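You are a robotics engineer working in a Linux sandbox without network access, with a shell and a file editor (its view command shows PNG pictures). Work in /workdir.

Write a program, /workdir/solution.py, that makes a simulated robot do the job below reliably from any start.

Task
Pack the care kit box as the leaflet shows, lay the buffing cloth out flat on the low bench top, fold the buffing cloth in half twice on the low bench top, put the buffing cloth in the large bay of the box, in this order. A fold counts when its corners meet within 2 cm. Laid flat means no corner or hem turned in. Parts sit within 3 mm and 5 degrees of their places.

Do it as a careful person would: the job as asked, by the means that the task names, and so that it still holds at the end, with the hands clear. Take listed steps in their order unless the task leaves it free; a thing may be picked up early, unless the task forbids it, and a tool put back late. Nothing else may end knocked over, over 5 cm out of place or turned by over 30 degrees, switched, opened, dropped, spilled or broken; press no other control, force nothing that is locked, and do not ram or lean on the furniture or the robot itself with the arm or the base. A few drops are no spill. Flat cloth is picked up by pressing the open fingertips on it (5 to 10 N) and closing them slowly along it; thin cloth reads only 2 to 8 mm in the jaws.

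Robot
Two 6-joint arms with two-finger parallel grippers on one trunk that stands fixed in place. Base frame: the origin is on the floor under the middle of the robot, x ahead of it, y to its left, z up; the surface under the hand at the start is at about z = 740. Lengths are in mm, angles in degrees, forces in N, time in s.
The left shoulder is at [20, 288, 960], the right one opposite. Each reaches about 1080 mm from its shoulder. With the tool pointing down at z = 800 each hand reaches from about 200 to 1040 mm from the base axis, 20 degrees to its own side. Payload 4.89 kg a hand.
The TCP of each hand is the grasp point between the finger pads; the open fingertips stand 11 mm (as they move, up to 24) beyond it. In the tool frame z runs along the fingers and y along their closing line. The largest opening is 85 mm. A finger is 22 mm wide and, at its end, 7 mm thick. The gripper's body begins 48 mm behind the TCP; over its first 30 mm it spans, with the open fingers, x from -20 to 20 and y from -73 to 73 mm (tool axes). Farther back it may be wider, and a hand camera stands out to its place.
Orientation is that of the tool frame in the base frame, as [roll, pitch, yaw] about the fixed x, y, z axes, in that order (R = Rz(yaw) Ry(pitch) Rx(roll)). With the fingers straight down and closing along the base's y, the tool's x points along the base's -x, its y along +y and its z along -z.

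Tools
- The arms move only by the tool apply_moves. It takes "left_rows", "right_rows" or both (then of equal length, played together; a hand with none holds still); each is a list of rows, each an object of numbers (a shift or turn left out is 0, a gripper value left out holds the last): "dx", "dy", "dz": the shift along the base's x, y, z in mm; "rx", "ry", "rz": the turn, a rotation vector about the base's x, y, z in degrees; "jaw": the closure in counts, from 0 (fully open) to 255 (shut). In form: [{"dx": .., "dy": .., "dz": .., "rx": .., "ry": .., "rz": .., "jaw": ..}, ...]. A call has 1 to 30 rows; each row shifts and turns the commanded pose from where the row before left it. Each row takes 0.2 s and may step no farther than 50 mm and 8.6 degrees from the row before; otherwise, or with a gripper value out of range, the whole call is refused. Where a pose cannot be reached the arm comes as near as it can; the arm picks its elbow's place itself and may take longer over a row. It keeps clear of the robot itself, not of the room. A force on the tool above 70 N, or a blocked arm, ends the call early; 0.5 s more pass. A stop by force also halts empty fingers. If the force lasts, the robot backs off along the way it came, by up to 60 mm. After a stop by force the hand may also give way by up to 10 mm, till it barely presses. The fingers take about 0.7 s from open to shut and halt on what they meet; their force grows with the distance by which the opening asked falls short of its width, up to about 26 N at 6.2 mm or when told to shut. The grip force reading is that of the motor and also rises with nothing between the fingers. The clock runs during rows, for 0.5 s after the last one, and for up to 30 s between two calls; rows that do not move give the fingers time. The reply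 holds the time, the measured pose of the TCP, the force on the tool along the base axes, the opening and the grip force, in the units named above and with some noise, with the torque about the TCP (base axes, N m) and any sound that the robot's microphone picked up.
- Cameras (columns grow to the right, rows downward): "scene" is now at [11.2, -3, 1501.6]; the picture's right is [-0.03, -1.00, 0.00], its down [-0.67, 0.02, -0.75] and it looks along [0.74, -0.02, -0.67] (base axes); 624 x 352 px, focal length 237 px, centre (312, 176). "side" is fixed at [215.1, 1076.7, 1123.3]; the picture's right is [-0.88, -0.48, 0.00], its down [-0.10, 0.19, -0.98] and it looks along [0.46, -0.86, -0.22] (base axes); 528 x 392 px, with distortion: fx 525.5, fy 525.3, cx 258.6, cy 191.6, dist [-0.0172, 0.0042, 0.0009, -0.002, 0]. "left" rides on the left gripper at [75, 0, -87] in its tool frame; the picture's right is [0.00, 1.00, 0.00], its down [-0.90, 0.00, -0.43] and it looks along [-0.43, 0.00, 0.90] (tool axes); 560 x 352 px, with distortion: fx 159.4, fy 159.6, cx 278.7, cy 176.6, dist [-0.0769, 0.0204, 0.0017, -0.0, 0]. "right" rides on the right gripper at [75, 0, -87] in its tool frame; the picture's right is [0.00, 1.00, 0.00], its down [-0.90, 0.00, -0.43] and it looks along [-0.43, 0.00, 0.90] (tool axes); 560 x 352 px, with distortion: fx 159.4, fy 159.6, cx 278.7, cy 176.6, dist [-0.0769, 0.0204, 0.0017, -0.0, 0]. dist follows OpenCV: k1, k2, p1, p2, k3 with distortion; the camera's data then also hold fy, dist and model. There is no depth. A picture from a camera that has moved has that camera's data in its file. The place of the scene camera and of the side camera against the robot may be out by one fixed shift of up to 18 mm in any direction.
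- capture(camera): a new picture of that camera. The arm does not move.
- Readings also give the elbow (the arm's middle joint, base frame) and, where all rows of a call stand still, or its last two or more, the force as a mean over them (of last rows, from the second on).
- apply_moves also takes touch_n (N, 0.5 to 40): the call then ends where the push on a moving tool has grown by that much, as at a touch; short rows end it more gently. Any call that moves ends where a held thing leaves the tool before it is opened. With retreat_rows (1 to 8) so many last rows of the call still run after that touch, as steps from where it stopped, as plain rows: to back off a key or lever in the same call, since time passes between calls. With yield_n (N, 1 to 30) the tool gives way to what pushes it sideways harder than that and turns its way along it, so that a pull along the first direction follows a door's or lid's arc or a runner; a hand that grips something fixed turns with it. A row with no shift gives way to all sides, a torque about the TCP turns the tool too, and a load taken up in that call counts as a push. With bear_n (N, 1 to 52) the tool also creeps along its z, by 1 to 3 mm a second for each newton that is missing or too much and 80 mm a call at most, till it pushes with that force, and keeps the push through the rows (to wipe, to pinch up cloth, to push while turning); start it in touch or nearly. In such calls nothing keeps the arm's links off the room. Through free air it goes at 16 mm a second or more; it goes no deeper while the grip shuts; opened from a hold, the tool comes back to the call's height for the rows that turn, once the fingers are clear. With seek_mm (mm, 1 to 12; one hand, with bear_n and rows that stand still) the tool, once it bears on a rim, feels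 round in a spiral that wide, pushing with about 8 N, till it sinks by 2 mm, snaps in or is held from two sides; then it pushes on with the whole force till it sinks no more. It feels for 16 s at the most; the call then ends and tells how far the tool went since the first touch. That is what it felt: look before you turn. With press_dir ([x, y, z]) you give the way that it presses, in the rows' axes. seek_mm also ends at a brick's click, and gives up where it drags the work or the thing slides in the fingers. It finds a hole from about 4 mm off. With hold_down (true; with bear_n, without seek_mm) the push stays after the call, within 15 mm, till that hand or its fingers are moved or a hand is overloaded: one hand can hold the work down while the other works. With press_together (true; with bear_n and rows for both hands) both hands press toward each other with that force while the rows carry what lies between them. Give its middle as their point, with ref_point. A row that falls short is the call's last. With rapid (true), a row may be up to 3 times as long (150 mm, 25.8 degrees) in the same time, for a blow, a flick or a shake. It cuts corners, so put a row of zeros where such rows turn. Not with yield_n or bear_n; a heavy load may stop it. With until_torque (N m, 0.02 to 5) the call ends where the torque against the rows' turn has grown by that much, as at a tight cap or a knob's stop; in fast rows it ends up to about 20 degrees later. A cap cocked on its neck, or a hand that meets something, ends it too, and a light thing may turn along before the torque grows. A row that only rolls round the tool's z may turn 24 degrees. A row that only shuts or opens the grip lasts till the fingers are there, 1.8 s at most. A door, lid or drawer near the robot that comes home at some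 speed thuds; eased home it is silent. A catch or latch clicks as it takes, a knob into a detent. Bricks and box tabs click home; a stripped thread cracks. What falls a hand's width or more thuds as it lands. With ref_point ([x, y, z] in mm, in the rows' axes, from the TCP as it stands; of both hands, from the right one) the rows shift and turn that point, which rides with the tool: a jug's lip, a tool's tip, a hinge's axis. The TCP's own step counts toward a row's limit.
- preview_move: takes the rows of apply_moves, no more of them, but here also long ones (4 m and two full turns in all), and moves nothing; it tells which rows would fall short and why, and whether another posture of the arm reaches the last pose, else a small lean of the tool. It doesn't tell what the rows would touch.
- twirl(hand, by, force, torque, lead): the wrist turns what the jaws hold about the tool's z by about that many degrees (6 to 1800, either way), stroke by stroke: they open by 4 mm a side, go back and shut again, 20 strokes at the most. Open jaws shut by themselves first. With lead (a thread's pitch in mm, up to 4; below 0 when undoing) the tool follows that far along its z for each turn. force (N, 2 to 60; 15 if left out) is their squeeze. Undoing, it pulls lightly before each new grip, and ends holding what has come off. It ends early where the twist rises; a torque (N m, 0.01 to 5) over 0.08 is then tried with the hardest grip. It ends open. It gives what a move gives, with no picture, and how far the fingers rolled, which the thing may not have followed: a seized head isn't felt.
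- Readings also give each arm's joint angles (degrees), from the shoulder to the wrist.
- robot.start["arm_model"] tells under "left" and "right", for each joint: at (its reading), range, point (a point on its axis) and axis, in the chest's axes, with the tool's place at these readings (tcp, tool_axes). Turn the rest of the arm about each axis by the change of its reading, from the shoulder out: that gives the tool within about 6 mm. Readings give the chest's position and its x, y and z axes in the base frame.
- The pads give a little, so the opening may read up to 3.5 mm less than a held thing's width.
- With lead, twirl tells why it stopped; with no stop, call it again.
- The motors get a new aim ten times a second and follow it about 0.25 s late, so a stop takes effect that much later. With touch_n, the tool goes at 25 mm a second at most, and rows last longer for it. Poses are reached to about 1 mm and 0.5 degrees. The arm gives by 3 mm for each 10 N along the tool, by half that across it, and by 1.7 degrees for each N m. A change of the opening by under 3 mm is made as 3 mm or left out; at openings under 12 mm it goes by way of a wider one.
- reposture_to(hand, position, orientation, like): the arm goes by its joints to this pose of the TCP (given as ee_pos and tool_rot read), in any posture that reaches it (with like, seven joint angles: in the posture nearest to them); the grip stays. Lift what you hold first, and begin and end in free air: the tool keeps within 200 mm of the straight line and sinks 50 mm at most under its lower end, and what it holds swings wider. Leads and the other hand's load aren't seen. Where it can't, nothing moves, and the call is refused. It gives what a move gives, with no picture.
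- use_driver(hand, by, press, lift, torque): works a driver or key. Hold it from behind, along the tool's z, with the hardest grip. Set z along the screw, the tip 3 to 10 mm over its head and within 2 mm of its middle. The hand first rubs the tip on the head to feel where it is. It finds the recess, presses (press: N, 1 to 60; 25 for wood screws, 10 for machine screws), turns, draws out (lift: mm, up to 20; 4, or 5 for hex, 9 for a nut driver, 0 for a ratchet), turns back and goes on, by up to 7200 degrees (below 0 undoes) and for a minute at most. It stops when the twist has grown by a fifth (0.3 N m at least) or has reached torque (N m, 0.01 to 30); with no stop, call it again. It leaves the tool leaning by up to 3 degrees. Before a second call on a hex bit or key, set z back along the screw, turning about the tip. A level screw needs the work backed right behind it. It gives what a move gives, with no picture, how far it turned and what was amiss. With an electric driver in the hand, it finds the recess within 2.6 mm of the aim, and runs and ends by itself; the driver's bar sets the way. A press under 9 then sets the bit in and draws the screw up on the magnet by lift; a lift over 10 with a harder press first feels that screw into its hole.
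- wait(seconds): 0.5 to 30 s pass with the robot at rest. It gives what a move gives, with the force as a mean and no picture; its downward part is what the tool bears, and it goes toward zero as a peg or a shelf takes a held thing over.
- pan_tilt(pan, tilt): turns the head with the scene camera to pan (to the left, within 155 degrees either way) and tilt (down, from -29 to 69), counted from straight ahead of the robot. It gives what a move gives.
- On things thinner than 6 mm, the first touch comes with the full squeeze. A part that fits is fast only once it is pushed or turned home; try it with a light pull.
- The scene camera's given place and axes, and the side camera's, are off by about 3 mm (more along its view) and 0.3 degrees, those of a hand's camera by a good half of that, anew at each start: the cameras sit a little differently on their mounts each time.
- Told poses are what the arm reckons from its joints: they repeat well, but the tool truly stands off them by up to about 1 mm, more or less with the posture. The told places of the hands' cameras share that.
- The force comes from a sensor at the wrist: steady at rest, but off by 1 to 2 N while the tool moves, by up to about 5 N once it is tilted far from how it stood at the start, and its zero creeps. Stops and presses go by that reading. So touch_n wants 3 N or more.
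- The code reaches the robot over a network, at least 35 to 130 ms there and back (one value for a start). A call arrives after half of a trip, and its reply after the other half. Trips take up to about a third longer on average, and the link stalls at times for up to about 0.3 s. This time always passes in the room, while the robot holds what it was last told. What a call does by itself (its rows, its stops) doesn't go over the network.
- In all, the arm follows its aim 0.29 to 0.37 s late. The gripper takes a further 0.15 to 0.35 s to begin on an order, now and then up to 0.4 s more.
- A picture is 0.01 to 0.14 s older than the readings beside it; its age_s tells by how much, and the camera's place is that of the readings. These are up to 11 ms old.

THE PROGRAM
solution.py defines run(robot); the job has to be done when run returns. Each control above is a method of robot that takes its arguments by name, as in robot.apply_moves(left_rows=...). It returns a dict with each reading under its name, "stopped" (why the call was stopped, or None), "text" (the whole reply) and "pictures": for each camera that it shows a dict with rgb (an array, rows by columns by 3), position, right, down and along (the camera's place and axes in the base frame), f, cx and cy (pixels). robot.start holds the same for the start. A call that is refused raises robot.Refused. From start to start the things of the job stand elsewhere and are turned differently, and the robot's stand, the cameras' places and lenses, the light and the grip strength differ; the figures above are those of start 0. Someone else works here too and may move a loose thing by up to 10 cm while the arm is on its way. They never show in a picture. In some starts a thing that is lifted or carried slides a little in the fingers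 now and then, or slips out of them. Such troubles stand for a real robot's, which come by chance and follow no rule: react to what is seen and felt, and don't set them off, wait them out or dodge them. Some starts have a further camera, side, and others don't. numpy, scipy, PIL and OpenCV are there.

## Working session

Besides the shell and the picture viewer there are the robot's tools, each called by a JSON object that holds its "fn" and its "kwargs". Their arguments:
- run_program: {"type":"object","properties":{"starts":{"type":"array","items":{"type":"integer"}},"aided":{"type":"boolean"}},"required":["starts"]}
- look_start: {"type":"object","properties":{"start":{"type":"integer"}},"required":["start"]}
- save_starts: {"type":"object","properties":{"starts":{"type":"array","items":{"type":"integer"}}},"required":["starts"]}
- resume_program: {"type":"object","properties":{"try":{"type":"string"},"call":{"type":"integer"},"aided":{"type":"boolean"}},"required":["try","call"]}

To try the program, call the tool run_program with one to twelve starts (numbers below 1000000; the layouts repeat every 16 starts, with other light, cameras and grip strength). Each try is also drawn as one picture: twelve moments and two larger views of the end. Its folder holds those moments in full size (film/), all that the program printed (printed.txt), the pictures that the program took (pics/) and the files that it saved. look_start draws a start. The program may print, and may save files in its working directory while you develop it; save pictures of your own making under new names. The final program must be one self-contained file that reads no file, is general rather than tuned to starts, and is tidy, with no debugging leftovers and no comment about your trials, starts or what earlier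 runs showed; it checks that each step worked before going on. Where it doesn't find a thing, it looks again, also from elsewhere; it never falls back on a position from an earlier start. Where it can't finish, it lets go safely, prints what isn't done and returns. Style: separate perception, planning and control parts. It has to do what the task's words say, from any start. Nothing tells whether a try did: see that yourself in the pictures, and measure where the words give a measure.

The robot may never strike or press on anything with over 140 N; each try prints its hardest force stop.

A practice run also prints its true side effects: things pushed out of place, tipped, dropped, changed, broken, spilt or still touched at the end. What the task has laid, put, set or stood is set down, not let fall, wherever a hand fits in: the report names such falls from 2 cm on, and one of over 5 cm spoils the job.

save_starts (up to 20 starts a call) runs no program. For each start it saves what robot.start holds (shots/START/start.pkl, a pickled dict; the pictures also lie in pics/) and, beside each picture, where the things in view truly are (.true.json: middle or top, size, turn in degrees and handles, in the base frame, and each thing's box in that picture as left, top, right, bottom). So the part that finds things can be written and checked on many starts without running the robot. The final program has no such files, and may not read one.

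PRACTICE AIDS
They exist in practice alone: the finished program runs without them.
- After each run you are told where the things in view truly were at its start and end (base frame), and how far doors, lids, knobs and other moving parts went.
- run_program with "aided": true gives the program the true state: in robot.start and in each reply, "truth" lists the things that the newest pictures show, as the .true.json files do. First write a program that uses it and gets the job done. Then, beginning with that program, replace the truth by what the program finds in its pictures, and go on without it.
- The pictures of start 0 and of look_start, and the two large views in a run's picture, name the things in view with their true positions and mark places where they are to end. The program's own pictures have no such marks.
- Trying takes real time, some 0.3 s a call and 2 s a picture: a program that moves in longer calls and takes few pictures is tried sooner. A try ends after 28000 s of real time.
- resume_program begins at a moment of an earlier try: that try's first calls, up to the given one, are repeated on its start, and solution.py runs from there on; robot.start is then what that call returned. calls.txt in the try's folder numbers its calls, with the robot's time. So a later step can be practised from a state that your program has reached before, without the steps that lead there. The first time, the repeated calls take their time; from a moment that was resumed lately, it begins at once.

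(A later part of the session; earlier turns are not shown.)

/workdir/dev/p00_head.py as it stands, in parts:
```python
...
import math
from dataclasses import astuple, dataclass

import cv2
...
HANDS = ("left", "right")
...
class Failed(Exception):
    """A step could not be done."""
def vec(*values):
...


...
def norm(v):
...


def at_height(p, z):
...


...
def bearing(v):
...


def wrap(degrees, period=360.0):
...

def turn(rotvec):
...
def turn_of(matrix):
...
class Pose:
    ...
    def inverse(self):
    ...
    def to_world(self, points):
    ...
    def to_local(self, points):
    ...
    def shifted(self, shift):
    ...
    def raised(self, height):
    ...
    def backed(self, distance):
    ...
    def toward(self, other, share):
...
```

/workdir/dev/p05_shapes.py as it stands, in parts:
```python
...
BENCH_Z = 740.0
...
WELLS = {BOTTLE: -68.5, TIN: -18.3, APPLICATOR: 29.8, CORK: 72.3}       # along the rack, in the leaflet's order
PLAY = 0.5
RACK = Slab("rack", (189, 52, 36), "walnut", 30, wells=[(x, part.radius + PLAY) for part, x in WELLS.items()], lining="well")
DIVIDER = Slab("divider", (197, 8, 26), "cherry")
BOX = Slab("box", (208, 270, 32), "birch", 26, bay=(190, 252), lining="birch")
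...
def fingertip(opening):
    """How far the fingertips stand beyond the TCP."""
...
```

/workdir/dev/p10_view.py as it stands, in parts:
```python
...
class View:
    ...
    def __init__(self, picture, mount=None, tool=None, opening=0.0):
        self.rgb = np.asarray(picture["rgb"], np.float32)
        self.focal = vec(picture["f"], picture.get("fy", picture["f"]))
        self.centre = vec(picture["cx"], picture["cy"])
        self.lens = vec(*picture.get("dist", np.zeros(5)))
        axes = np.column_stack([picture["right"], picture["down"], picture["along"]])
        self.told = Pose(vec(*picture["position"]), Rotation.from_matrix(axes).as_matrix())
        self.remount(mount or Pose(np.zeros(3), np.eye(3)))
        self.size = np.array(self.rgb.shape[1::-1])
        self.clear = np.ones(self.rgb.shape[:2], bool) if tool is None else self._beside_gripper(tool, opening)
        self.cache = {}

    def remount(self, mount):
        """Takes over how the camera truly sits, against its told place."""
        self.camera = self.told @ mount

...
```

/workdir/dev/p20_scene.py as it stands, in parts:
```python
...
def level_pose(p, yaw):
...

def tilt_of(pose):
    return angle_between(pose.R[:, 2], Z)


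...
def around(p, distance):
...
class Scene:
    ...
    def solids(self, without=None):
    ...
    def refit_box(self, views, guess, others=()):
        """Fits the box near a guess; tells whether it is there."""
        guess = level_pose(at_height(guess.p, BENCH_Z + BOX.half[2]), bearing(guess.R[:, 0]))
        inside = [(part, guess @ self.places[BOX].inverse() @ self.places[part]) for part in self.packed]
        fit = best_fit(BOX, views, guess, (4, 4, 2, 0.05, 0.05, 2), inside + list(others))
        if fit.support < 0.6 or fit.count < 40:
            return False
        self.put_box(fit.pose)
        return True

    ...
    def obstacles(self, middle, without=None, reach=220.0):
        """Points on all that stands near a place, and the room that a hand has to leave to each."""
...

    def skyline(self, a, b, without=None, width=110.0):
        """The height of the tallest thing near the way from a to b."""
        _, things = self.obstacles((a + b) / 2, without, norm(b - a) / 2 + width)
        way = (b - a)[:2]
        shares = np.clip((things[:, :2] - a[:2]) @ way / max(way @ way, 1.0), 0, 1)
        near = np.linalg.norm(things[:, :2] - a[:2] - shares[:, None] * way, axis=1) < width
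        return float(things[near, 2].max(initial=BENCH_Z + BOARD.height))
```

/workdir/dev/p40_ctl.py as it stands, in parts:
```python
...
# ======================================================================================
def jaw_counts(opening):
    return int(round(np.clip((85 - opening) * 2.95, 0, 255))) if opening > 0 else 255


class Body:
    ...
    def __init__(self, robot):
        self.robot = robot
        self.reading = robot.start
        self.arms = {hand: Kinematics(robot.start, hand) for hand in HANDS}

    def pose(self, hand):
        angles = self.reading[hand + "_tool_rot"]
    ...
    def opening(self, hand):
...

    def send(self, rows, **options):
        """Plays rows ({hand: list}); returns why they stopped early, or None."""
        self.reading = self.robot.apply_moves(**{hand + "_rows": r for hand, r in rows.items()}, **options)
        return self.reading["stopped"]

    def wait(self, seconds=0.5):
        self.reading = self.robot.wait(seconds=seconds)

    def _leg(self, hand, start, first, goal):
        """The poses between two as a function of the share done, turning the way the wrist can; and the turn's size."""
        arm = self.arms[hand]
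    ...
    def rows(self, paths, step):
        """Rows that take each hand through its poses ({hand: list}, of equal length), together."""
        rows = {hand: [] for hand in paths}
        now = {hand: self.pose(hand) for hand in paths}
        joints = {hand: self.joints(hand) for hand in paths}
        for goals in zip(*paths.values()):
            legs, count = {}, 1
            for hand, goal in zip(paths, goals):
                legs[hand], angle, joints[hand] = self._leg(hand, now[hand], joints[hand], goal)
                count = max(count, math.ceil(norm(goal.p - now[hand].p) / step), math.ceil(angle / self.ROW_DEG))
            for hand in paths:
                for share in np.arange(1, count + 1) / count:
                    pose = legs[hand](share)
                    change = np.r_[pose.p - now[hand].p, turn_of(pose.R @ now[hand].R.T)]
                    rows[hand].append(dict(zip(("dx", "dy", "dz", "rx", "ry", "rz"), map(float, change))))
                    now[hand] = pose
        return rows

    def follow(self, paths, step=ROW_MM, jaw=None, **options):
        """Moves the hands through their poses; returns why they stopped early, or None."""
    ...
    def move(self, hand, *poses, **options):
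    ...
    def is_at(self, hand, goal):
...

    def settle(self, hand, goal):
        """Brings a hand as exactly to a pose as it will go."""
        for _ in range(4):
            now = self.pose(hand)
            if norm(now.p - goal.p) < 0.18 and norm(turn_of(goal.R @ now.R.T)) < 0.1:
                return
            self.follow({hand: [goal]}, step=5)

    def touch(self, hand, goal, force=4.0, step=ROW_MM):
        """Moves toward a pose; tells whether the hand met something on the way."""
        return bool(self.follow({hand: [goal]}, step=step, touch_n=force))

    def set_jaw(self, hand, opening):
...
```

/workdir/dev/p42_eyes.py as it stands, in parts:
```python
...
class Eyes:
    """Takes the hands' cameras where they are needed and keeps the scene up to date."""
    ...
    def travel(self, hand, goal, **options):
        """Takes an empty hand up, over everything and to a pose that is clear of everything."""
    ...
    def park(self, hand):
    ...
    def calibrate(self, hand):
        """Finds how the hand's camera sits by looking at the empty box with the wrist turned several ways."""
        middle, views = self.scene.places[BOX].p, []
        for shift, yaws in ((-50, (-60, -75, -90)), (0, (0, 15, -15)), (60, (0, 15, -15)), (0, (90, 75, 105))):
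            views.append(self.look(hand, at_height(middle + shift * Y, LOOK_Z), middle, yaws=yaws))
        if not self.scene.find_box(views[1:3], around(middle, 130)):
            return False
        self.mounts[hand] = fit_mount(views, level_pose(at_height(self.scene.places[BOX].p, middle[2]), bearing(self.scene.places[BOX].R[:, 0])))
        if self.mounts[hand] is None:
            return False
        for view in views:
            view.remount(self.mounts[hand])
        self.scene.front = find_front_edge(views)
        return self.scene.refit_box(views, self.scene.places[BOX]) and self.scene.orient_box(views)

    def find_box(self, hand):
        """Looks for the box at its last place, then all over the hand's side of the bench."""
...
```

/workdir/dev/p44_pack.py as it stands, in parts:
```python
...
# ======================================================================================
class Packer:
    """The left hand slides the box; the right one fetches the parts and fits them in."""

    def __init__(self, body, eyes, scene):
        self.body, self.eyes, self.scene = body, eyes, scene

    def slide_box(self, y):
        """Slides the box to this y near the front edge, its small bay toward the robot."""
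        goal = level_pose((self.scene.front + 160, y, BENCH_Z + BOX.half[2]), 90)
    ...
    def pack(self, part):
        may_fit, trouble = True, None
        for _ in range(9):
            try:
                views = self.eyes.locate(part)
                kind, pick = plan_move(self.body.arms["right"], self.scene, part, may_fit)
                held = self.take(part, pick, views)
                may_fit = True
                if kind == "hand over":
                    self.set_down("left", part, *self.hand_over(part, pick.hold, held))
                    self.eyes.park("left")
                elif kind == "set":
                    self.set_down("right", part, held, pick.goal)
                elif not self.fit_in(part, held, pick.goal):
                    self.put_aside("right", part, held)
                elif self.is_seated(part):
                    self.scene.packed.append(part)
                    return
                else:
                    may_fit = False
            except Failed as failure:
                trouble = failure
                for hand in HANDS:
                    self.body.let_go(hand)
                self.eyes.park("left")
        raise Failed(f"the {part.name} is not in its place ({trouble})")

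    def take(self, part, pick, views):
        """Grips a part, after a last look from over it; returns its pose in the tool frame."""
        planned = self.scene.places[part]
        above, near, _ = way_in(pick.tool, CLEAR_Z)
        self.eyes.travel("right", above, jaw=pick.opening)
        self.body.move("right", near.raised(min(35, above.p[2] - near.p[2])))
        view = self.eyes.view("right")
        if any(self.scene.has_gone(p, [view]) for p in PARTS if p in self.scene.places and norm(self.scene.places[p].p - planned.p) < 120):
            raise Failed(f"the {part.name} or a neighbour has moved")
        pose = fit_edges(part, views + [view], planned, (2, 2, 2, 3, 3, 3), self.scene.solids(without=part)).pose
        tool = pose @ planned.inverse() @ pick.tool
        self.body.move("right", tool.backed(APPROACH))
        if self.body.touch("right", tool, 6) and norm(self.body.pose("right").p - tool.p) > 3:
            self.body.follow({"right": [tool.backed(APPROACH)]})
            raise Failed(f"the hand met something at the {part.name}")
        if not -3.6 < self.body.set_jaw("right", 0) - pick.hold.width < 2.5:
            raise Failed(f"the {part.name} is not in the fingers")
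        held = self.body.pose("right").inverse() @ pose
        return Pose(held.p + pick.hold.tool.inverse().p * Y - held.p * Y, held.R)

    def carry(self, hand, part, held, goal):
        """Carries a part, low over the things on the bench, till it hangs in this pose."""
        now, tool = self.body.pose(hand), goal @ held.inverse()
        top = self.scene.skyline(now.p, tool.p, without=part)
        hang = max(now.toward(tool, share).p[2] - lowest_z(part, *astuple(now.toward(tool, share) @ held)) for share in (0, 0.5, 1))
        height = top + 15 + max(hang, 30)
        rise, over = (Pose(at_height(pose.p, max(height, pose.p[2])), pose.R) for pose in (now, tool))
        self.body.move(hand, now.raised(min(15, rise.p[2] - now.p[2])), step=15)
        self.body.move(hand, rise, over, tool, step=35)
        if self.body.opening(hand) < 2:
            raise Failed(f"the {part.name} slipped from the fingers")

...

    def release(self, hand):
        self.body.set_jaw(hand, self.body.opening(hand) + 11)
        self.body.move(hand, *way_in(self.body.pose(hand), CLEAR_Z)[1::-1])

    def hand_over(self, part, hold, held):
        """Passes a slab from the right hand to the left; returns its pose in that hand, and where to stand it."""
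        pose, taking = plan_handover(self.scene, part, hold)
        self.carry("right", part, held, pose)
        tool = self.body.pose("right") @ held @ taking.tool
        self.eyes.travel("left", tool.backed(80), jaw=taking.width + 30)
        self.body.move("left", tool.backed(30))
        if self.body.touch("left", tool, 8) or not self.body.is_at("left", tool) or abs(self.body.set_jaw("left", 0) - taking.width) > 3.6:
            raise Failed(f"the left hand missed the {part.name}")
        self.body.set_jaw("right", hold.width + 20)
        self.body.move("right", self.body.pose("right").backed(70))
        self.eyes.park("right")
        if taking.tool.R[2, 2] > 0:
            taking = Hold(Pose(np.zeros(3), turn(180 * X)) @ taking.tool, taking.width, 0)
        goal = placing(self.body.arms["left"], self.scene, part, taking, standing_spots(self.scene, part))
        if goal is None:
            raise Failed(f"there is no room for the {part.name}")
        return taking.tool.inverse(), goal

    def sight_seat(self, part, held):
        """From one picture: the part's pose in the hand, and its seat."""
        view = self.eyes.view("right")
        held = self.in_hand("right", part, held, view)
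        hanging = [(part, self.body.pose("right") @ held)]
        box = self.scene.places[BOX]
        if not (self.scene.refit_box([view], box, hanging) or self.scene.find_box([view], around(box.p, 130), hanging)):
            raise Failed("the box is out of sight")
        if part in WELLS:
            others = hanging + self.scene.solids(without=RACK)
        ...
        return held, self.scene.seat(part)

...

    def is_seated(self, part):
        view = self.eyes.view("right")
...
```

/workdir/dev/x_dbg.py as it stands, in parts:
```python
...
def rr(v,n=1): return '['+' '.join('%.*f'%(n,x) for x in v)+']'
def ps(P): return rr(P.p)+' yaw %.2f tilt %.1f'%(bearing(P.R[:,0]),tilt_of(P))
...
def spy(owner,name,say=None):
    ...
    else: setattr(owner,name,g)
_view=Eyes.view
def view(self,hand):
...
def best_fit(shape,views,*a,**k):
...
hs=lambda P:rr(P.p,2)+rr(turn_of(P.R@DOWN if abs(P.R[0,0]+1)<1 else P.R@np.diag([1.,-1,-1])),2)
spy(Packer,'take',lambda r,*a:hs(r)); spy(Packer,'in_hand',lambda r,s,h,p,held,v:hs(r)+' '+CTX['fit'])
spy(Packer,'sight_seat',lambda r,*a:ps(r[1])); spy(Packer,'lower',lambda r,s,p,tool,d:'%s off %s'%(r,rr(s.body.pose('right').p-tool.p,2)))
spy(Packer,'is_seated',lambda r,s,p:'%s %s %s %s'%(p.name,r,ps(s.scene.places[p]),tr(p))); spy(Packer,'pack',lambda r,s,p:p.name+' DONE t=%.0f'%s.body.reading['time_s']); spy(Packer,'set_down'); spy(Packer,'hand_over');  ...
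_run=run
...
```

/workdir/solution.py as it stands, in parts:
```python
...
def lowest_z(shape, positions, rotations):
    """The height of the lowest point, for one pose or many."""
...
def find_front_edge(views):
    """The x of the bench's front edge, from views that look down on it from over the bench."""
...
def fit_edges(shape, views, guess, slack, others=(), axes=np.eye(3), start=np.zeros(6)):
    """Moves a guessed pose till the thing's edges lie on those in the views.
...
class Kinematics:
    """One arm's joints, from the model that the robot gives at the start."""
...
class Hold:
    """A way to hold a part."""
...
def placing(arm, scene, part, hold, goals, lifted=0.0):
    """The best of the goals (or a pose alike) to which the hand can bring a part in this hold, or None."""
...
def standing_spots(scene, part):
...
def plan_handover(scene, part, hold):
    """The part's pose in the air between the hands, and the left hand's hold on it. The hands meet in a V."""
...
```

```bash
cd /workdir && python3 - <<'EOF'
def sub(p,a,b,n=1):
    s=open(p).read(); assert s.count(a)>=1,(p,a); open(p,'w').write(s.replace(a,b) if n==0 else s.replace(a,b,n))
sub('dev/p05_shapes.py','"walnut", 30,','"walnut", 14,')
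# --- Body: commanded pose
p='dev/p40_ctl.py'
sub(p,'''        self.arms = {hand: Kinematics(robot.start, hand) for hand in HANDS}
''','''        self.arms = {hand: Kinematics(robot.start, hand) for hand in HANDS}
        self.aims = {hand: self.pose(hand) for hand in HANDS}       # the commanded poses, which the rows add to
''')
sub(p,'''**options)
        return self.reading["stopped"]
''','''**options)
        for hand in rows:
            aim, now = self.aims[hand], self.pose(hand)
            for row in rows[hand]:
                change = vec(*(row.get(key, 0) for key in ROW_KEYS))
                aim = Pose(aim.p + change[:3], turn(change[3:]) @ aim.R)
            on_track = norm(now.p - aim.p) < 1.3 and norm(turn_of(now.R @ aim.R.T)) < 0.6
            self.aims[hand] = aim if on_track and not self.reading["stopped"] else now
        return self.reading["stopped"]
''')
sub(p,'''def jaw_counts''','''ROW_KEYS = ("dx", "dy", "dz", "rx", "ry", "rz")


def jaw_counts''')
sub(p,'now = {hand: self.pose(hand) for hand in paths}','now = {hand: self.aims[hand] for hand in paths}')
sub(p,'zip(("dx", "dy", "dz", "rx", "ry", "rz"), map','zip(ROW_KEYS, map')
s=open(p).read(); i=s.index('    def settle'); j=s.index('    def touch')
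s=s[:i]+'''    def nudge(self, hand, change):
        """Shifts and turns a hand by a small change of pose. The arm ignores steps under a millimetre, so it comes from above."""
        goal = change @ self.aims[hand]
        self.follow({hand: [goal.raised(3), goal]}, step=20)

    def plumb(self, hand, distance):
        """The pose straight under the commanded one."""
        return self.aims[hand].raised(-distance)

'''+s[j:]
open(p,'w').write(s)
# --- eyes
p='dev/p42_eyes.py'
sub(p,'''level_pose(at_height(self.scene.places[BOX].p, middle[2]), bearing(self.scene.places[BOX].R[:, 0])))''','''on_bench(self.scene.places[BOX]))''')
sub(p,'''        self.scene.front = find_front_edge(views)
        return self''','''        self.scene.front = find_front_edge(views) or self.scene.front
        return self.scene.front is not None and self''')
p='dev/p20_scene.py'
sub(p,'''def tilt_of''','''def on_bench(box):
    return level_pose(at_height(box.p, BENCH_Z + BOX.half[2]), bearing(box.R[:, 0]))


def tilt_of''')
sub(p,'guess = level_pose(at_height(guess.p, BENCH_Z + BOX.half[2]), bearing(guess.R[:, 0]))','guess = on_bench(guess)')
sub(p,'fit = best_fit(BOX, views, guess, (4, 4, 2, 0.05, 0.05, 2), inside + list(others))','fit = best_fit(BOX, views, guess, (4, 4, 0.15 if all(v.calibrated for v in views) else 2, 0.05, 0.05, 2), inside + list(others))')
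p='dev/p10_view.py'
sub(p,'self.remount(mount or Pose(np.zeros(3), np.eye(3)))','self.remount(mount)')
sub(p,'self.camera = self.told @ mount','self.calibrated = mount is not None\n        self.camera = self.told @ mount if self.calibrated else self.told')
# --- packer
p='dev/p44_pack.py'
s=open(p).read(); i=s.index('    def sight_seat'); j=s.index('    def is_seated')
s=s[:i]+'''    def sight(self, part):
        """From one picture: the pose of the part in the hand, and its seat."""
        view = self.eyes.view("right")
        self.check_hold("right", part, view)
        hanging = [(part, self.hanging("right"))]
        box = self.scene.places[BOX]
        if not (self.scene.refit_box([view], box, hanging) or self.scene.find_box([view], around(box.p, 130), hanging)):
            raise Failed("the box is out of sight")
        if part in WELLS:
            others = hanging + self.scene.solids(without=RACK)
            self.scene.places[RACK] = fit_edges(RACK, [view], self.scene.places[RACK], (1, 1, 0.3, 0.1, 0.1, 0.5), others).pose
        return self.hanging("right"), self.scene.seat(part)

    def line_up(self, part, stance, height):
        """Brings the part in the hand to a pose (given against its seat), but this much higher, as exactly as can be seen."""
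        ends = [(x, 0, -part.height / 2) for x in (-part.size[0] / 2, part.size[0] / 2)]
        for _ in range(5):
            hanging, seat = self.sight(part)
            wanted = (seat @ stance).raised(height)
            miss = np.abs(wanted.to_world(ends) - hanging.to_world(ends)).max(axis=0)
            if miss[:2].max() < 0.25 and miss[2] < 1.5:
                return
            if miss[:2].max() > 10:
                wanted = wanted.raised(20)
                self.body.move("right", self.body.plumb("right", hanging.p[2] - wanted.p[2]))
                hanging = self.hanging("right")
            self.body.nudge("right", wanted @ hanging.inverse())

    def fit_in(self, part, goal):
        """Lowers a part into its seat and lets go; tells whether it went in. If not, it is still in the hand."""
        depth = RACK.depth if part in WELLS else BOX.depth
        stance, gripped = self.scene.seat(part).inverse() @ goal, self.held
        self.carry("right", part, goal.raised(depth + 22))
        self.sight(part)
        for along, across in SEARCH:
            if norm(turn_of(self.held.R @ gripped.R.T)) > 6:
                return False
            self.line_up(part, stance.shifted(vec(along, across, 0)), depth + 4)
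            hover = self.body.aims["right"]
            if self.lower(part, depth):
                self.scene.places[part] = self.scene.seat(part)
                self.release("right")
                return True
            self.body.move("right", self.body.plumb("right", self.body.aims["right"].p[2] - hover.p[2]), step=10)
        return False

    def lower(self, part, depth):
        """From just over the seat down to where the part is let go; tells whether it got there."""
        above = lambda: self.hanging("right").p[2] - self.scene.seat(part).p[2]
        if self.body.touch("right", self.body.plumb("right", above() - depth + 6), 3, step=3):
            if part not in WELLS:
                return False
            self.body.send({"right": [{}, {}]}, bear_n=7, seek_mm=3, press_dir=[0, 0, -1])
            if above() > depth - 4:
                return False
        tips = self.body.pose("right").to_world([(x, 0, fingertip(self.body.opening("right"))) for x in (-11, 11)])[:, 2].min()
        rim = self.scene.seat(part).p[2] - part.height / 2 + depth
        short = -1.5 if part is DIVIDER else max(above() - (tips - rim - 2), -1.5)
        if above() > max(short, 0) + 1:
            self.body.touch("right", self.body.plumb("right", above() - short), 8)
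        return above() < max(short, 0) + 4

'''+s[j:]
i=s.index('    def carry'); j=s.index('    def release')
s=s[:i]+'''    def hanging(self, hand):
        return self.body.pose(hand) @ self.held

    def carry(self, hand, part, goal):
        """Carries the part, low over the things on the bench, till it hangs in this pose."""
        now, tool = self.body.aims[hand], goal @ self.held.inverse()
        tools = [now.toward(tool, share) for share in (0, 0.5, 1)]
        hang = max(t.p[2] - lowest_z(part, t.to_world(self.held.p), t.R @ self.held.R) for t in tools)
        height = self.scene.skyline(now.p, tool.p) + 15 + max(hang, 30)
        rise, over = (Pose(at_height(pose.p, max(height, pose.p[2])), pose.R) for pose in (now, tool))
        self.body.move(hand, now.raised(min(15, rise.p[2] - now.p[2])), step=15)
        self.body.move(hand, rise, over, tool, step=35)

    def check_hold(self, hand, part, view):
        """Notes how the part sits in the fingers, where it may have slid."""
        if self.body.opening(hand) < 2:
            raise Failed(f"the {part.name} slipped from the fingers")
        tool = self.body.pose(hand)
        steady = fit_edges(part, [view], tool @ self.held, (1.5, 1.5, 0.15, 0.15, 0.15, 0.4), (), tool.R)
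        slid = best_fit(part, [view], tool @ self.held, (4, 0.5, 5, 0.3, 6, 0.3), (), tool.R)
        self.held = tool.inverse() @ (slid if slid.count > 1.2 * steady.count + 2 else steady).pose

    def set_down(self, hand, part, goal):
        self.carry(hand, part, goal.raised(25))
        self.check_hold(hand, part, self.eyes.view(hand))
        tool = goal @ self.held.inverse()
        self.body.move(hand, tool.raised(8))
        self.body.touch(hand, tool.raised(-8), 4)
        self.scene.places[part] = self.hanging(hand)
        self.release(hand)

    def put_aside(self, hand, part):
        hold = Hold(self.held.inverse(), self.body.opening(hand), 0)
        goal = placing(self.body.arms[hand], self.scene, part, hold, standing_spots(self.scene, part))
        if goal is None:
            raise Failed(f"there is no room for the {part.name}")
        self.set_down(hand, part, goal)

'''+s[j:]
i=s.index('    def hand_over'); j=s.index('    def sight')
s=s[:i]+'''    def hand_over(self, part, hold):
        """Passes a slab from the right hand to the left, which then holds it by its upper edge."""
        pose, taking = plan_handover(self.scene, part, hold)
        self.carry("right", part, pose)
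        self.check_hold("right", part, self.eyes.view("right"))
        tool = self.hanging("right") @ taking.tool
        self.eyes.travel("left", tool.backed(80), jaw=taking.width + 30)
        self.body.move("left", tool.backed(30))
        if self.body.touch("left", tool, 8) or not self.body.is_at("left", tool) or abs(self.body.set_jaw("left", 0) - taking.width) > 3.6:
            raise Failed(f"the left hand missed the {part.name}")
        self.body.set_jaw("right", hold.width + 20)
        self.body.move("right", self.body.pose("right").backed(70))
        self.eyes.park("right")
        self.held = taking.tool.inverse()
        if taking.tool.R[2, 2] > 0:
            self.held = self.held @ Pose(np.zeros(3), turn(180 * X))

'''+s[j:]
s=s.replace('''                held = self.take(part, pick, views)
''','''                self.take(part, pick, views)
''').replace('''                    self.set_down("left", part, *self.hand_over(part, pick.hold, held))
''','''                    self.hand_over(part, pick.hold)
                    self.put_aside("left", part)
''').replace('self.set_down("right", part, held, pick.goal)','self.set_down("right", part, pick.goal)').replace('self.fit_in(part, held, pick.goal)','self.fit_in(part, pick.goal)').replace('self.put_aside("right", part, held)','self.put_aside("right", part)')
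s=s.replace('''after a last look from over it; returns its pose in the tool frame."""''','''after a last look from over it."""''')
s=s.replace('''        return Pose(held.p + pick.hold.tool.inverse().p * Y - held.p * Y, held.R)
''','''        self.held = Pose(held.p + (pick.hold.tool.inverse().p - held.p) * Y, held.R)
        del self.scene.places[part]
''')
s=s.replace('''        self.body, self.eyes, self.scene = body, eyes, scene
''','''        self.body, self.eyes, self.scene = body, eyes, scene
        self.held = None        # the pose of the carried part in the frame of the tool that holds it
''')
s=s.replace('''class Packer:''','''SEARCH = ((0, 0), (0.6, 0), (-0.6, 0), (0, 0.6), (0, -0.6), (1.2, 0), (-1.2, 0),       # offsets at which a seat is tried
          (0.6, 0.6), (-0.6, -0.6), (0.6, -0.6), (-0.6, 0.6), (0, 1.2), (0, -1.2))


class Packer:''')
open(p,'w').write(s)
sub('dev/p20_scene.py','def skyline(self, a, b, without=None, width=110.0)','def skyline(self, a, b, width=110.0)')
sub('dev/p20_scene.py','self.obstacles((a + b) / 2, without, norm(b - a) / 2 + width)','self.obstacles((a + b) / 2, reach=norm(b - a) / 2 + width)')
# --- debug
p='dev/x_dbg.py'
s=open(p).read(); i=s.index("spy(Packer,'take'"); j=s.index("spy(Packer,'is_seated'")
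s=s[:i]+'''spy(Packer,'take',lambda r,s,*a:hs(s.held)); spy(Packer,'check_hold',lambda r,s,*a:hs(s.held)+' '+CTX['fit'])
spy(Packer,'sight',lambda r,*a:'seat '+ps(r[1])+' rel '+rr(r[1].to_local(r[0].p),2)+' %.2f'%wrap(bearing(r[0].R[:,0])-bearing(r[1].R[:,0]),180)); spy(Packer,'lower',lambda r,s,p,d:'%s %s off %s'%(p.name,r,rr(s.scene.seat(p).to_local(s.hanging('right').p),2)))
'''+s[j:]
s=s.replace("_view=Eyes.view","from dataclasses import astuple\n_view=Eyes.view").replace("[:70]","[:90]")
open(p,'w').write(s)
sub('dev/p00_head.py','import astuple, dataclass','import dataclass')
EOF
dev/build.sh dev/x_dbg.py; python3 -m pyflakes solution.py 2>&1 | head
```

```text
python3.13: No module named pyflakes
```

{"fn": "run_program", "kwargs": {"starts": [3,13,2,9], "aided": true}}

```text
start 3: the program ran to its end; ended at 777 s after 523 calls; force stops 0; side effects: none; picture: runs/030_start3/film.png
truly, at the start (base frame, mm): care kit box middle [863.0, 101.0, 756.0], turned 163.0 degrees; box divider middle [657.0, -458.0, 765.0], turned -90.0 degrees; well rack middle [741.0, -392.0, 767.0], turned -86.0 degrees; board oil bottle middle [827.0, -380.0, 794.0], turned 50.0 degrees; beeswax tin middle [830.0, -444.0, 769.0], turned -6.0 degrees; wax applicator middle [909.0, -534.0, 776.0], turned 166.0 degrees; sanding cork middle [746.0, -596.0, 753.0], turned 180.0 degrees; buffing cloth middle [849.0, -192.0, 758.0], its own corners [[732.0, -212.0, 741.0], [841.0, -217.0, 741.0], [972.0, -114.0, 741.0], [828.0, -244.0, 773.0]], 20% lying open; low bench top top [1010.0, -150.0, 740.0], turned -90.0 degrees; large bay of the box top [872.0, 130.0, 746.0], turned 163.0 degrees; care kit job board middle [782.0, -458.0, 750.0], turned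 -90.0 degrees
truly, at the end (base frame, mm): care kit box middle [770.0, 86.0, 756.0], turned 90.0 degrees; box divider middle [702.0, 87.0, 759.0], turned -90.0 degrees; well rack middle [672.0, 87.0, 764.0], turned 90.0 degrees; board oil bottle middle [676.0, 2.0, 816.0], turned -136.0 degrees; beeswax tin middle [672.0, 69.0, 788.0], turned -97.0 degrees; wax applicator middle [672.0, 116.0, 795.0], turned 76.0 degrees; sanding cork middle [746.0, -596.0, 753.0], turned 180.0 degrees; buffing cloth middle [849.0, -192.0, 758.0], its own corners [[732.0, -212.0, 741.0], [841.0, -217.0, 741.0], [972.0, -114.0, 741.0], [828.0, -244.0, 773.0]], 20% lying open; low bench top top [1010.0, -150.0, 740.0], turned -90.0 degrees; large bay of the box top [801.0, 86.0, 746.0], turned 90.0 degrees; care kit job board middle [782.0, -458.0, 750.0], turned -90.0 degrees; care kit leaflet middle [1202.0, -118.0, 873.0], turned -71.0 degrees
Not done: the applicator is not in its place (the applicator wasn't found)

start 13: the program ran to its end; ended at 590 s after 353 calls; force stops 0; side effects: none; picture: runs/030_start13/film.png
truly, at the start (base frame, mm): care kit box middle [825.0, 147.0, 756.0], turned 6.0 degrees; box divider middle [671.0, -482.0, 765.0], turned -94.0 degrees; well rack middle [741.0, -488.0, 767.0], turned -94.0 degrees; board oil bottle middle [860.0, -502.0, 794.0], turned 54.0 degrees; beeswax tin middle [822.0, -598.0, 769.0], turned 63.0 degrees; wax applicator middle [1019.0, -467.0, 754.0], turned 85.0 degrees; sanding cork middle [939.0, -582.0, 776.0], turned 91.0 degrees; buffing cloth middle [911.0, -183.0, 758.0], its own corners [[794.0, -202.0, 743.0], [893.0, -187.0, 741.0], [1000.0, -85.0, 741.0], [877.0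, -232.0, 770.0]], 20% lying open; low bench top top [1010.0, -150.0, 740.0], turned -90.0 degrees; large bay of the box top [828.0, 117.0, 746.0], turned 6.0 degrees; care kit job board middle [796.0, -492.0, 750.0], turned -94.0 degrees
truly, at the end (base frame, mm): care kit box middle [769.0, 77.0, 756.0], turned 93.0 degrees; box divider middle [702.0, 73.0, 759.0], turned 93.0 degrees; well rack middle [671.0, 71.0, 764.0], turned 93.0 degrees; board oil bottle middle [689.0, -110.0, 785.0], turned -162.0 degrees; beeswax tin middle [822.0, -598.0, 769.0], turned 63.0 degrees; wax applicator middle [1019.0, -467.0, 754.0], turned 85.0 degrees; sanding cork middle [939.0, -582.0, 776.0], turned 91.0 degrees; buffing cloth middle [911.0, -183.0, 758.0], its own corners [[794.0, -202.0, 743.0], [893.0, -187.0, 741.0], [1000.0, -85.0, 741.0], [877.0, -232.0, 770.0]], 20% lying open; low bench top top [1010.0, -150.0, 740.0], turned -90.0 degrees; large bay of the box top [800.0, 79.0, 746.0], turned 93.0 degrees; care kit job board middle [796.0, -492.0, 750.0], turned -94.0 degrees
Not done: the bottle is not in its place (the bottle wasn't found)

start 2: the program ran to its end; ended at 703 s after 476 calls; force stops 0; side effects: none; picture: runs/030_start2/film.png
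truly, at the start (base frame, mm): care kit box middle [787.0, 272.0, 756.0], turned 15.0 degrees; box divider middle [630.0, -441.0, 749.0], turned 107.0 degrees; well rack middle [733.0, -365.0, 766.0], turned -91.0 degrees; board oil bottle middle [887.0, -659.0, 757.0], turned 2.0 degrees; beeswax tin middle [915.0, -533.0, 769.0], turned -25.0 degrees; wax applicator middle [898.0, -411.0, 776.0], turned -57.0 degrees; sanding cork middle [818.0, -551.0, 776.0], turned 16.0 degrees; buffing cloth middle [825.0, -179.0, 758.0], its own corners [[716.0, -192.0, 741.0], [812.0, -205.0, 741.0], [925.0, -95.0, 741.0], [829.0, -255.0, 741.0]], 26% lying open; low bench top top [1010.0, -150.0, 740.0], turned -90.0 degrees; large bay of the box top [795.0, 242.0, 746.0], turned 15.0 degrees; care kit job board middle [805.0, -485.0, 750.0], turned -90.0 degrees
truly, at the end (base frame, mm): care kit box middle [769.0, 75.0, 756.0], turned 93.0 degrees; box divider middle [701.0, 71.0, 759.0], turned -87.0 degrees; well rack middle [669.0, 69.0, 764.0], turned 93.0 degrees; board oil bottle middle [764.0, -104.0, 758.0], turned -30.0 degrees; beeswax tin middle [915.0, -533.0, 769.0], turned -25.0 degrees; wax applicator middle [898.0, -411.0, 776.0], turned -57.0 degrees; sanding cork middle [818.0, -551.0, 776.0], turned 16.0 degrees; buffing cloth middle [824.0, -182.0, 757.0], its own corners [[714.0, -194.0, 741.0], [813.0, -205.0, 741.0], [925.0, -95.0, 741.0], [829.0, -255.0, 741.0]], 25% lying open; low bench top top [1010.0, -150.0, 740.0], turned -90.0 degrees; large bay of the box top [800.0, 76.0, 746.0], turned 93.0 degrees; care kit job board middle [805.0, -485.0, 750.0], turned -90.0 degrees
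truly, parts that move: cnc router emergency stop slides from 0 (shut) to 8 (open) mm: 0 at the start, 0 to 0 on the way, 0 at the end
Not done: the bottle is not in its place (a hand was stopped on its way)

start 9: the program ran to its end; ended at 914 s after 606 calls; force stops 0; side effects: none; picture: runs/030_start9/film.png
truly, at the start (base frame, mm): care kit box middle [859.0, 89.0, 756.0], turned 78.0 degrees; box divider middle [697.0, -520.0, 762.0], turned 94.0 degrees; well rack middle [742.0, -487.0, 767.0], turned -86.0 degrees; board oil bottle middle [847.0, -562.0, 794.0], turned 124.0 degrees; beeswax tin middle [821.0, -384.0, 769.0], turned 179.0 degrees; wax applicator middle [941.0, -464.0, 776.0], turned 96.0 degrees; sanding cork middle [801.0, -493.0, 776.0], turned -146.0 degrees; buffing cloth middle [892.0, -192.0, 759.0], its own corners [[771.0, -202.0, 745.0], [868.0, -191.0, 740.0], [1018.0, -101.0, 741.0], [854.0, -232.0, 778.0]], 21% lying open; low bench top top [1010.0, -150.0, 740.0], turned -90.0 degrees; large bay of the box top [889.0, 82.0, 746.0], turned 78.0 degrees; care kit job board middle [797.0, -484.0, 750.0], turned -86.0 degrees
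truly, at the end (base frame, mm): care kit box middle [767.0, 90.0, 756.0], turned 90.0 degrees; box divider middle [699.0, 90.0, 759.0], turned -90.0 degrees; well rack middle [667.0, 90.0, 764.0], turned 90.0 degrees; board oil bottle middle [668.0, 22.0, 813.0], turned 45.0 degrees; beeswax tin middle [667.0, 73.0, 788.0], turned 89.0 degrees; wax applicator middle [667.0, 120.0, 795.0], turned 5.0 degrees; sanding cork middle [801.0, -493.0, 776.0], turned -146.0 degrees; buffing cloth middle [892.0, -192.0, 759.0], its own corners [[771.0, -202.0, 745.0], [868.0, -191.0, 740.0], [1018.0, -101.0, 741.0], [854.0, -232.0, 778.0]], 21% lying open; low bench top top [1010.0, -150.0, 740.0], turned -90.0 degrees; large bay of the box top [798.0, 90.0, 746.0], turned 90.0 degrees; care kit leaflet middle [1203.0, -95.0, 873.0], turned -88.0 degrees
truly, parts that move: cnc router emergency stop slides from 0 (shut) to 8 (open) mm: 0 at the start, 0 to 0 on the way, 0 at the end
Not done: the applicator is not in its place (a place can't be looked at)
```

```bash
cd /workdir && cat > dev/brief.sh <<'EOF'
#!/bin/bash
# brief.sh run : short digest of a packing log
grep -E '^(lower|plan_move|!!|is_seated|pack|calibrate|fit_in|hand_over|set_down|Traceback)|left the tool' runs/$1/log.txt | sed -E 's/ \([0-9.]+s\)$//; s/ hold .*//' | cut -c1-${2:-130}
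EOF
chmod +x dev/brief.sh; for s in 3 9; do echo == $s; dev/brief.sh 030_start$s | head -60; done
```

```text
== 3
calibrate left True [-0.8 2.0 -1.3][-0.16 0.28 -0.27] front 608.75
calibrate right True [2.5 1.1 -0.2][-0.09 -0.00 -0.26] front 610.75
plan_move divider fit tool [656.7 -457.4 784.4] z[0.01 -0.00 -1.00] x[-0.00 -1.00 0.00] open 28
lower divider False off [0.59 -0.10 25.52]
lower divider False off [0.68 0.04 25.08]
lower divider False off [-0.41 -0.25 24.74]
lower divider True off [0.36 0.22 0.07]
fit_in True
is_seated divider False [700.6 91.5 756.1] yaw 89.81 tilt 0.2 TRUE [701 90 759] y-90 t0
plan_move divider set tool [700.6 97.0 777.1] z[-0.04 -0.00 -1.00] x[-0.00 -1.00 0.00] open 28
set_down 
plan_move divider fit tool [743.7 -89.5 771.9] z[0.00 -0.00 -1.00] x[-1.00 -0.00 -0.00] open 28
lower divider False off [-0.29 -0.68 26.55]
lower divider False off [0.90 0.21 25.66]
lower divider True off [-0.41 0.11 0.06]
fit_in True
is_seated divider True [700.5 91.6 757.9] yaw 89.63 tilt 0.7 TRUE [701 90 759] y-90 t0
pack divider DONE t=260
plan_move rack fit tool [740.9 -391.2 791.1] z[0.01 0.00 -1.00] x[-0.07 1.00 0.00] open 72
lower rack True off [-0.08 -0.27 5.98]
fit_in True
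is_seated rack True [670.2 91.3 764.3] yaw 89.51 tilt 0.5 TRUE [671 90 764] y90 t0
pack rack DONE t=302
plan_move bottle fit tool [827.1 -379.1 811.2] z[-0.00 -0.00 -1.00] x[-0.77 0.64 0.00] open 56
lower bottle True off [1.00 -2.48 0.95]
fit_in True
is_seated bottle False [668.3 21.2 817.3] yaw 89.56 tilt 1.5 TRUE [670 21 813] y140 t0
plan_move bottle set tool [670.0 20.0 822.1] z[0.00 0.04 -1.00] x[-1.00 0.00 -0.00] open 56
set_down 
plan_move bottle fit tool [689.8 -109.1 802.8] z[0.00 -0.01 -1.00] x[-1.00 0.00 -0.00] open 56
lower bottle True off [0.21 0.44 -0.30]
fit_in True
is_seated bottle True [669.5 19.9 814.1] yaw 90.00 tilt 0.3 TRUE [670 19 813] y-134 t0
pack bottle DONE t=402
plan_move tin fit tool [829.9 -442.8 797.0] z[0.00 -0.01 -1.00] x[-1.00 0.00 -0.00] open 60
lower tin True off [0.20 -0.01 -0.28]
fit_in True
is_seated tin True [670.2 71.1 787.4] yaw 90.05 tilt 0.4 TRUE [670 70 788] y-96 t0
pack tin DONE t=437
plan_move applicator fit tool [909.7 -532.4 810.7] z[-0.01 -0.01 -1.00] x[-1.00 0.00 0.01] open 46
lower applicator True off [-2.23 -2.20 1.36]
fit_in True
is_seated applicator False [670.3 118.6 796.4] yaw 90.14 tilt 0.2 TRUE [672 116 795] y76 t0
!! locate FAILED the applicator wasn't found
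!! locate FAILED the applicator wasn't found
!! locate FAILED the applicator wasn't found
!! locate FAILED the applicator wasn't found
!! locate FAILED the applicator wasn't found
!! locate FAILED the applicator wasn't found
!! locate FAILED the applicator wasn't found
!! locate FAILED the applicator wasn't found
!! pack FAILED the applicator is not in its place (the applicator wasn't found)
== 9
calibrate left True [-0.5 1.4 -2.7][-0.15 0.13 -0.31] front 610.25
calibrate right True [2.2 2.5 -0.5][0.06 0.18 -0.22] front 612.25
plan_move divider set tool [702.9 -600.1 780.5] z[0.03 0.00 -1.00] x[-0.06 1.00 0.00] open 21
set_down 
plan_move divider fit tool [732.0 -149.4 771.9] z[0.00 -0.01 -1.00] x[-0.70 -0.71 0.00] open 28
lower divider False off [-0.06 0.03 29.35]
lower divider False off [0.50 -0.29 26.44]
lower divider False off [-0.51 -0.28 25.27]
lower divider True off [0.47 0.77 3.11]
fit_in True
is_seated divider True [700.4 88.1 757.2] yaw 90.51 tilt 0.8 TRUE [700 88 759] y-89 t0
pack divider DONE t=177
plan_move rack fit tool [742.1 -473.6 791.3] z[0.01 0.00 -1.00] x[-0.06 1.00 0.00] open 60
lower rack True off [0.57 0.47 7.03]
fit_in True
is_seated rack True [670.2 88.3 764.7] yaw 90.29 tilt 0.4 TRUE [670 88 764] y90 t0
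pack rack DONE t=219
plan_move bottle fit tool [848.6 -560.9 810.7] z[-0.01 -0.01 -1.00] x[-1.00 -0.00 0.01] open 56
lower bottle True off [0.23 -0.09 -0.60]
fit_in True
is_seated bottle False [672.1 22.2 817.6] yaw 90.62 tilt 1.5 TRUE [670 20 813] y36 t0
plan_move bottle set tool [671.8 23.5 820.4] z[0.00 -0.02 -1.00] x[-1.00 0.00 -0.00] open 56
set_down 
plan_move bottle fit tool [692.1 -110.6 803.3] z[-0.00 -0.00 -1.00] x[-1.00 0.00 0.00] open 56
lower bottle True off [0.02 -0.16 -0.57]
fit_in True
is_seated bottle False [672.0 22.2 817.5] yaw 90.56 tilt 1.9 TRUE [670 20 813] y-53 t0
plan_move bottle set tool [671.8 23.1 821.0] z[-0.00 -0.04 -1.00] x[-1.00 0.00 0.00] open 56
set_down 
plan_move bottle fit tool [690.2 -109.4 802.2] z[0.01 -0.01 -1.00] x[-1.00 0.00 -0.01] open 56
lower bottle False off [-3.61 -0.31 14.32]
lower bottle False off [-2.36 -0.73 14.04]
lower bottle False off [-3.17 -1.25 13.64]
lower bottle False off [-3.17 -0.56 13.52]
lower bottle False off [-2.62 -2.24 13.92]
lower bottle False off [-1.85 0.06 13.55]
lower bottle True off [-2.88 0.82 -0.43]
fit_in True
is_seated bottle False [670.2 25.7 818.9] yaw 90.08 tilt 1.9 TRUE [669 23 813] y-136 t0
plan_move bottle set tool [670.3 26.3 820.0] z[0.01 -0.02 -1.00] x[-1.00 -0.00 -0.01] open 56
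set_down 
plan_move bottle fit tool [690.1 -110.3 802.9] z[-0.00 -0.00 -1.00] x[-1.00 -0.00 0.00] open 56
lower bottle True off [-0.19 0.46 -0.59]
fit_in True
is_seated bottle False [668.9 24.4 817.4] yaw 90.39 tilt 1.7 TRUE [667 22 813] y135 t0
plan_move bottle set tool [668.9 26.0 820.6] z[0.01 -0.02 -1.00] x[-1.00 0.00 -0.01] open 56
set_down 
plan_move bottle fit tool [691.0 -109.9 803.2] z[0.00 -0.00 -1.00] x[-1.00 0.00 -0.00] open 56
lower bottle True off [0.22 -0.26 -0.14]
fit_in True
is_seated bottle True [669.6 23.8 814.9] yaw 90.23 tilt 0.5 TRUE [668 22 813] y45 t0
pack bottle DONE t=640
plan_move tin fit tool [821.2 -383.3 796.5] z[0.02 0.00 -1.00] x[-1.00 0.00 -0.02] open 60
lower tin True off [0.22 -0.36 -0.57]
fit_in True
is_seated tin True [669.4 73.0 786.6] yaw 90.25 tilt 0.7 TRUE [668 73 788] y89 t0
pack tin DONE t=677
plan_move applicator fit tool [942.7 -464.6 810.2] z[-0.01 0.01 -1.00] x[-1.00 0.00 0.01] open 46
lower applicator True off [0.03 0.39 1.98]
fit_in True
```

```bash
cd /workdir && for s in 13 2; do echo == $s; dev/brief.sh 030_start$s | head -50; done
```

```text
== 13
calibrate left True [1.0 2.4 -0.8][0.03 0.14 0.13] front 611.75
calibrate right True [-0.1 1.3 1.0][0.11 0.21 -0.02] front 610.25
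plan_move divider fit tool [671.0 -482.2 783.9] z[0.01 -0.00 -1.00] x[-0.07 -1.00 0.00] open 28
lower divider True off [0.08 -0.06 -0.44]
fit_in True
is_seated divider True [703.6 90.7 757.2] yaw 90.42 tilt 0.6 TRUE [704 91 759] y90 t0
pack divider DONE t=143
plan_move rack fit tool [741.2 -487.6 790.8] z[0.00 0.00 -1.00] x[-0.07 -1.00 -0.00] open 72
   . 90 169.8 r[732.1 -414.0 896.4] o8.5/2 F[-0.3 -0.7 0.4] T[0.10 -0.03 0.02]  stopped in row 6 (right hand): the held thing left
!! fit_in FAILED a hand was stopped on its way
plan_move rack fit tool [742.5 -481.5 791.0] z[0.00 -0.00 -1.00] x[-0.13 -0.99 0.00] open 72
lower rack True off [-0.09 -0.04 3.75]
fit_in True
is_seated rack True [674.0 89.8 763.6] yaw 90.61 tilt 0.2 TRUE [674 90 764] y90 t0
pack rack DONE t=235
plan_move bottle fit tool [860.6 -501.3 812.0] z[0.00 -0.00 -1.00] x[-1.00 0.00 -0.00] open 56
lower bottle True off [0.37 -0.32 0.55]
fit_in True
is_seated bottle False [675.0 22.9 816.0] yaw 90.80 tilt 1.0 TRUE [675 21 813] y-36 t0
plan_move bottle set tool [675.0 21.4 821.2] z[-0.03 -0.12 -0.99] x[-1.00 0.04 0.02] open 56
set_down 
plan_move bottle fit tool [690.1 -108.8 803.5] z[-0.01 -0.00 -1.00] x[-1.00 0.00 0.01] open 56
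lower bottle True off [-0.27 0.30 0.57]
fit_in True
is_seated bottle False [674.4 16.6 816.5] yaw 91.78 tilt 1.2 TRUE [675 15 813] y159 t0
!! locate FAILED the bottle wasn't found
plan_move bottle set tool [674.2 15.0 821.2] z[-0.03 -0.12 -0.99] x[-1.00 0.05 0.02] open 56
set_down 
plan_move bottle fit tool [690.3 -108.4 803.4] z[0.00 -0.00 -1.00] x[-1.00 -0.00 -0.00] open 56
lower bottle True off [-0.05 -0.16 0.35]
fit_in True
is_seated bottle False [674.6 9.3 816.2] yaw 92.61 tilt 1.4 TRUE [675 8 813] y-2 t0
plan_move bottle set tool [674.9 8.3 821.2] z[-0.03 -0.12 -0.99] x[-1.00 0.08 0.02] open 56
set_down 
plan_move bottle fit tool [689.9 -108.4 803.5] z[0.00 -0.00 -1.00] x[-1.00 0.00 -0.00] open 56
lower bottle True off [0.20 0.31 1.03]
fit_in True
is_seated bottle False [674.9 4.3 816.3] yaw 93.58 tilt 1.0 TRUE [675 3 813] y-161 t0
plan_move bottle set tool [675.6 6.0 821.4] z[0.00 -0.03 -1.00] x[-1.00 0.00 -0.00] open 56
set_down 
!! pack FAILED the bottle is not in its place (the bottle wasn't found)
== 2
calibrate left True [0.3 1.2 -2.3][-0.13 0.04 -0.10] front 610.75
calibrate right True [1.7 0.6 -1.9][-0.02 0.50 -0.10] front 610.75
plan_move divider hand over tool [605.7 -381.9 763.4] z[0.27 0.01 -0.96] x[-0.30 0.95 -0.08] open 46
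hand_over 
set_down 
plan_move divider fit tool [650.6 -170.9 771.9] z[-0.00 -0.00 -1.00] x[-0.01 1.00 -0.00] open 28
lower divider True off [0.01 0.23 -0.12]
fit_in True
is_seated divider True [701.3 87.5 758.0] yaw 90.49 tilt 0.9 TRUE [701 89 759] y-90 t180
pack divider DONE t=170
plan_move rack set tool [732.8 -363.9 790.3] z[0.01 -0.09 -1.00] x[-0.01 -1.00 0.09] open 72
set_down 
plan_move rack fit tool [671.0 -150.4 782.2] z[0.01 0.00 -1.00] x[-0.00 1.00 0.00] open 72
lower rack True off [0.44 -0.13 6.60]
fit_in True
is_seated rack True [671.1 87.8 763.4] yaw 90.78 tilt 0.3 TRUE [671 89 764] y91 t0
pack rack DONE t=235
plan_move bottle set tool [887.2 -665.0 767.9] z[-0.01 0.36 -0.93] x[0.03 -0.93 -0.36] open 56
set_down 
plan_move bottle fit tool [670.4 -110.6 802.7] z[0.00 0.00 -1.00] x[-1.00 0.00 -0.00] open 56
lower bottle True off [-0.81 0.37 0.65]
fit_in True
is_seated bottle False [671.6 20.8 816.9] yaw 90.79 tilt 1.4 TRUE [671 20 813] y-24 t0
plan_move bottle set tool [671.8 22.2 822.0] z[-0.00 -0.04 -1.00] x[-1.00 -0.00 0.00] open 56
set_down 
plan_move bottle fit tool [670.6 -110.0 803.2] z[0.00 -0.01 -1.00] x[-1.00 0.00 -0.00] open 56
lower bottle True off [0.26 0.03 0.80]
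fit_in True
is_seated bottle False [671.9 21.2 816.5] yaw 90.79 tilt 1.1 TRUE [672 20 813] y-112 t0
plan_move bottle set tool [672.2 22.6 821.3] z[-0.01 -0.04 -1.00] x[-1.00 -0.00 0.01] open 56
set_down 
plan_move bottle fit tool [669.7 -110.4 803.1] z[-0.00 -0.01 -1.00] x[-1.00 0.00 0.00] open 56
lower bottle True off [-0.08 0.16 1.61]
fit_in True
is_seated bottle False [672.0 21.1 816.2] yaw 90.85 tilt 0.9 TRUE [672 20 813] y161 t0
plan_move bottle set tool [671.6 22.9 821.2] z[0.03 -0.04 -1.00] x[-1.00 0.00 -0.03] open 56
set_down 
plan_move bottle fit tool [669.9 -110.3 803.1] z[0.00 -0.01 -1.00] x[-1.00 0.00 -0.00] open 56
lower bottle False off [0.78 0.68 5.38]
lower bottle False off [0.63 0.01 6.88]
lower bottle False off [-0.67 -1.07 6.13]
lower bottle False off [0.42 0.40 6.81]
lower bottle False off [0.36 -0.59 6.86]
lower bottle False off [1.18 -0.21 6.44]
lower bottle False off [-2.53 0.38 6.31]
lower bottle False off [0.98 0.48 6.61]
lower bottle False off [-1.59 1.34 5.73]
lower bottle False off [3.59 -0.19 6.12]
lower bottle False off [-1.11 0.79 5.62]
fit_in False
```

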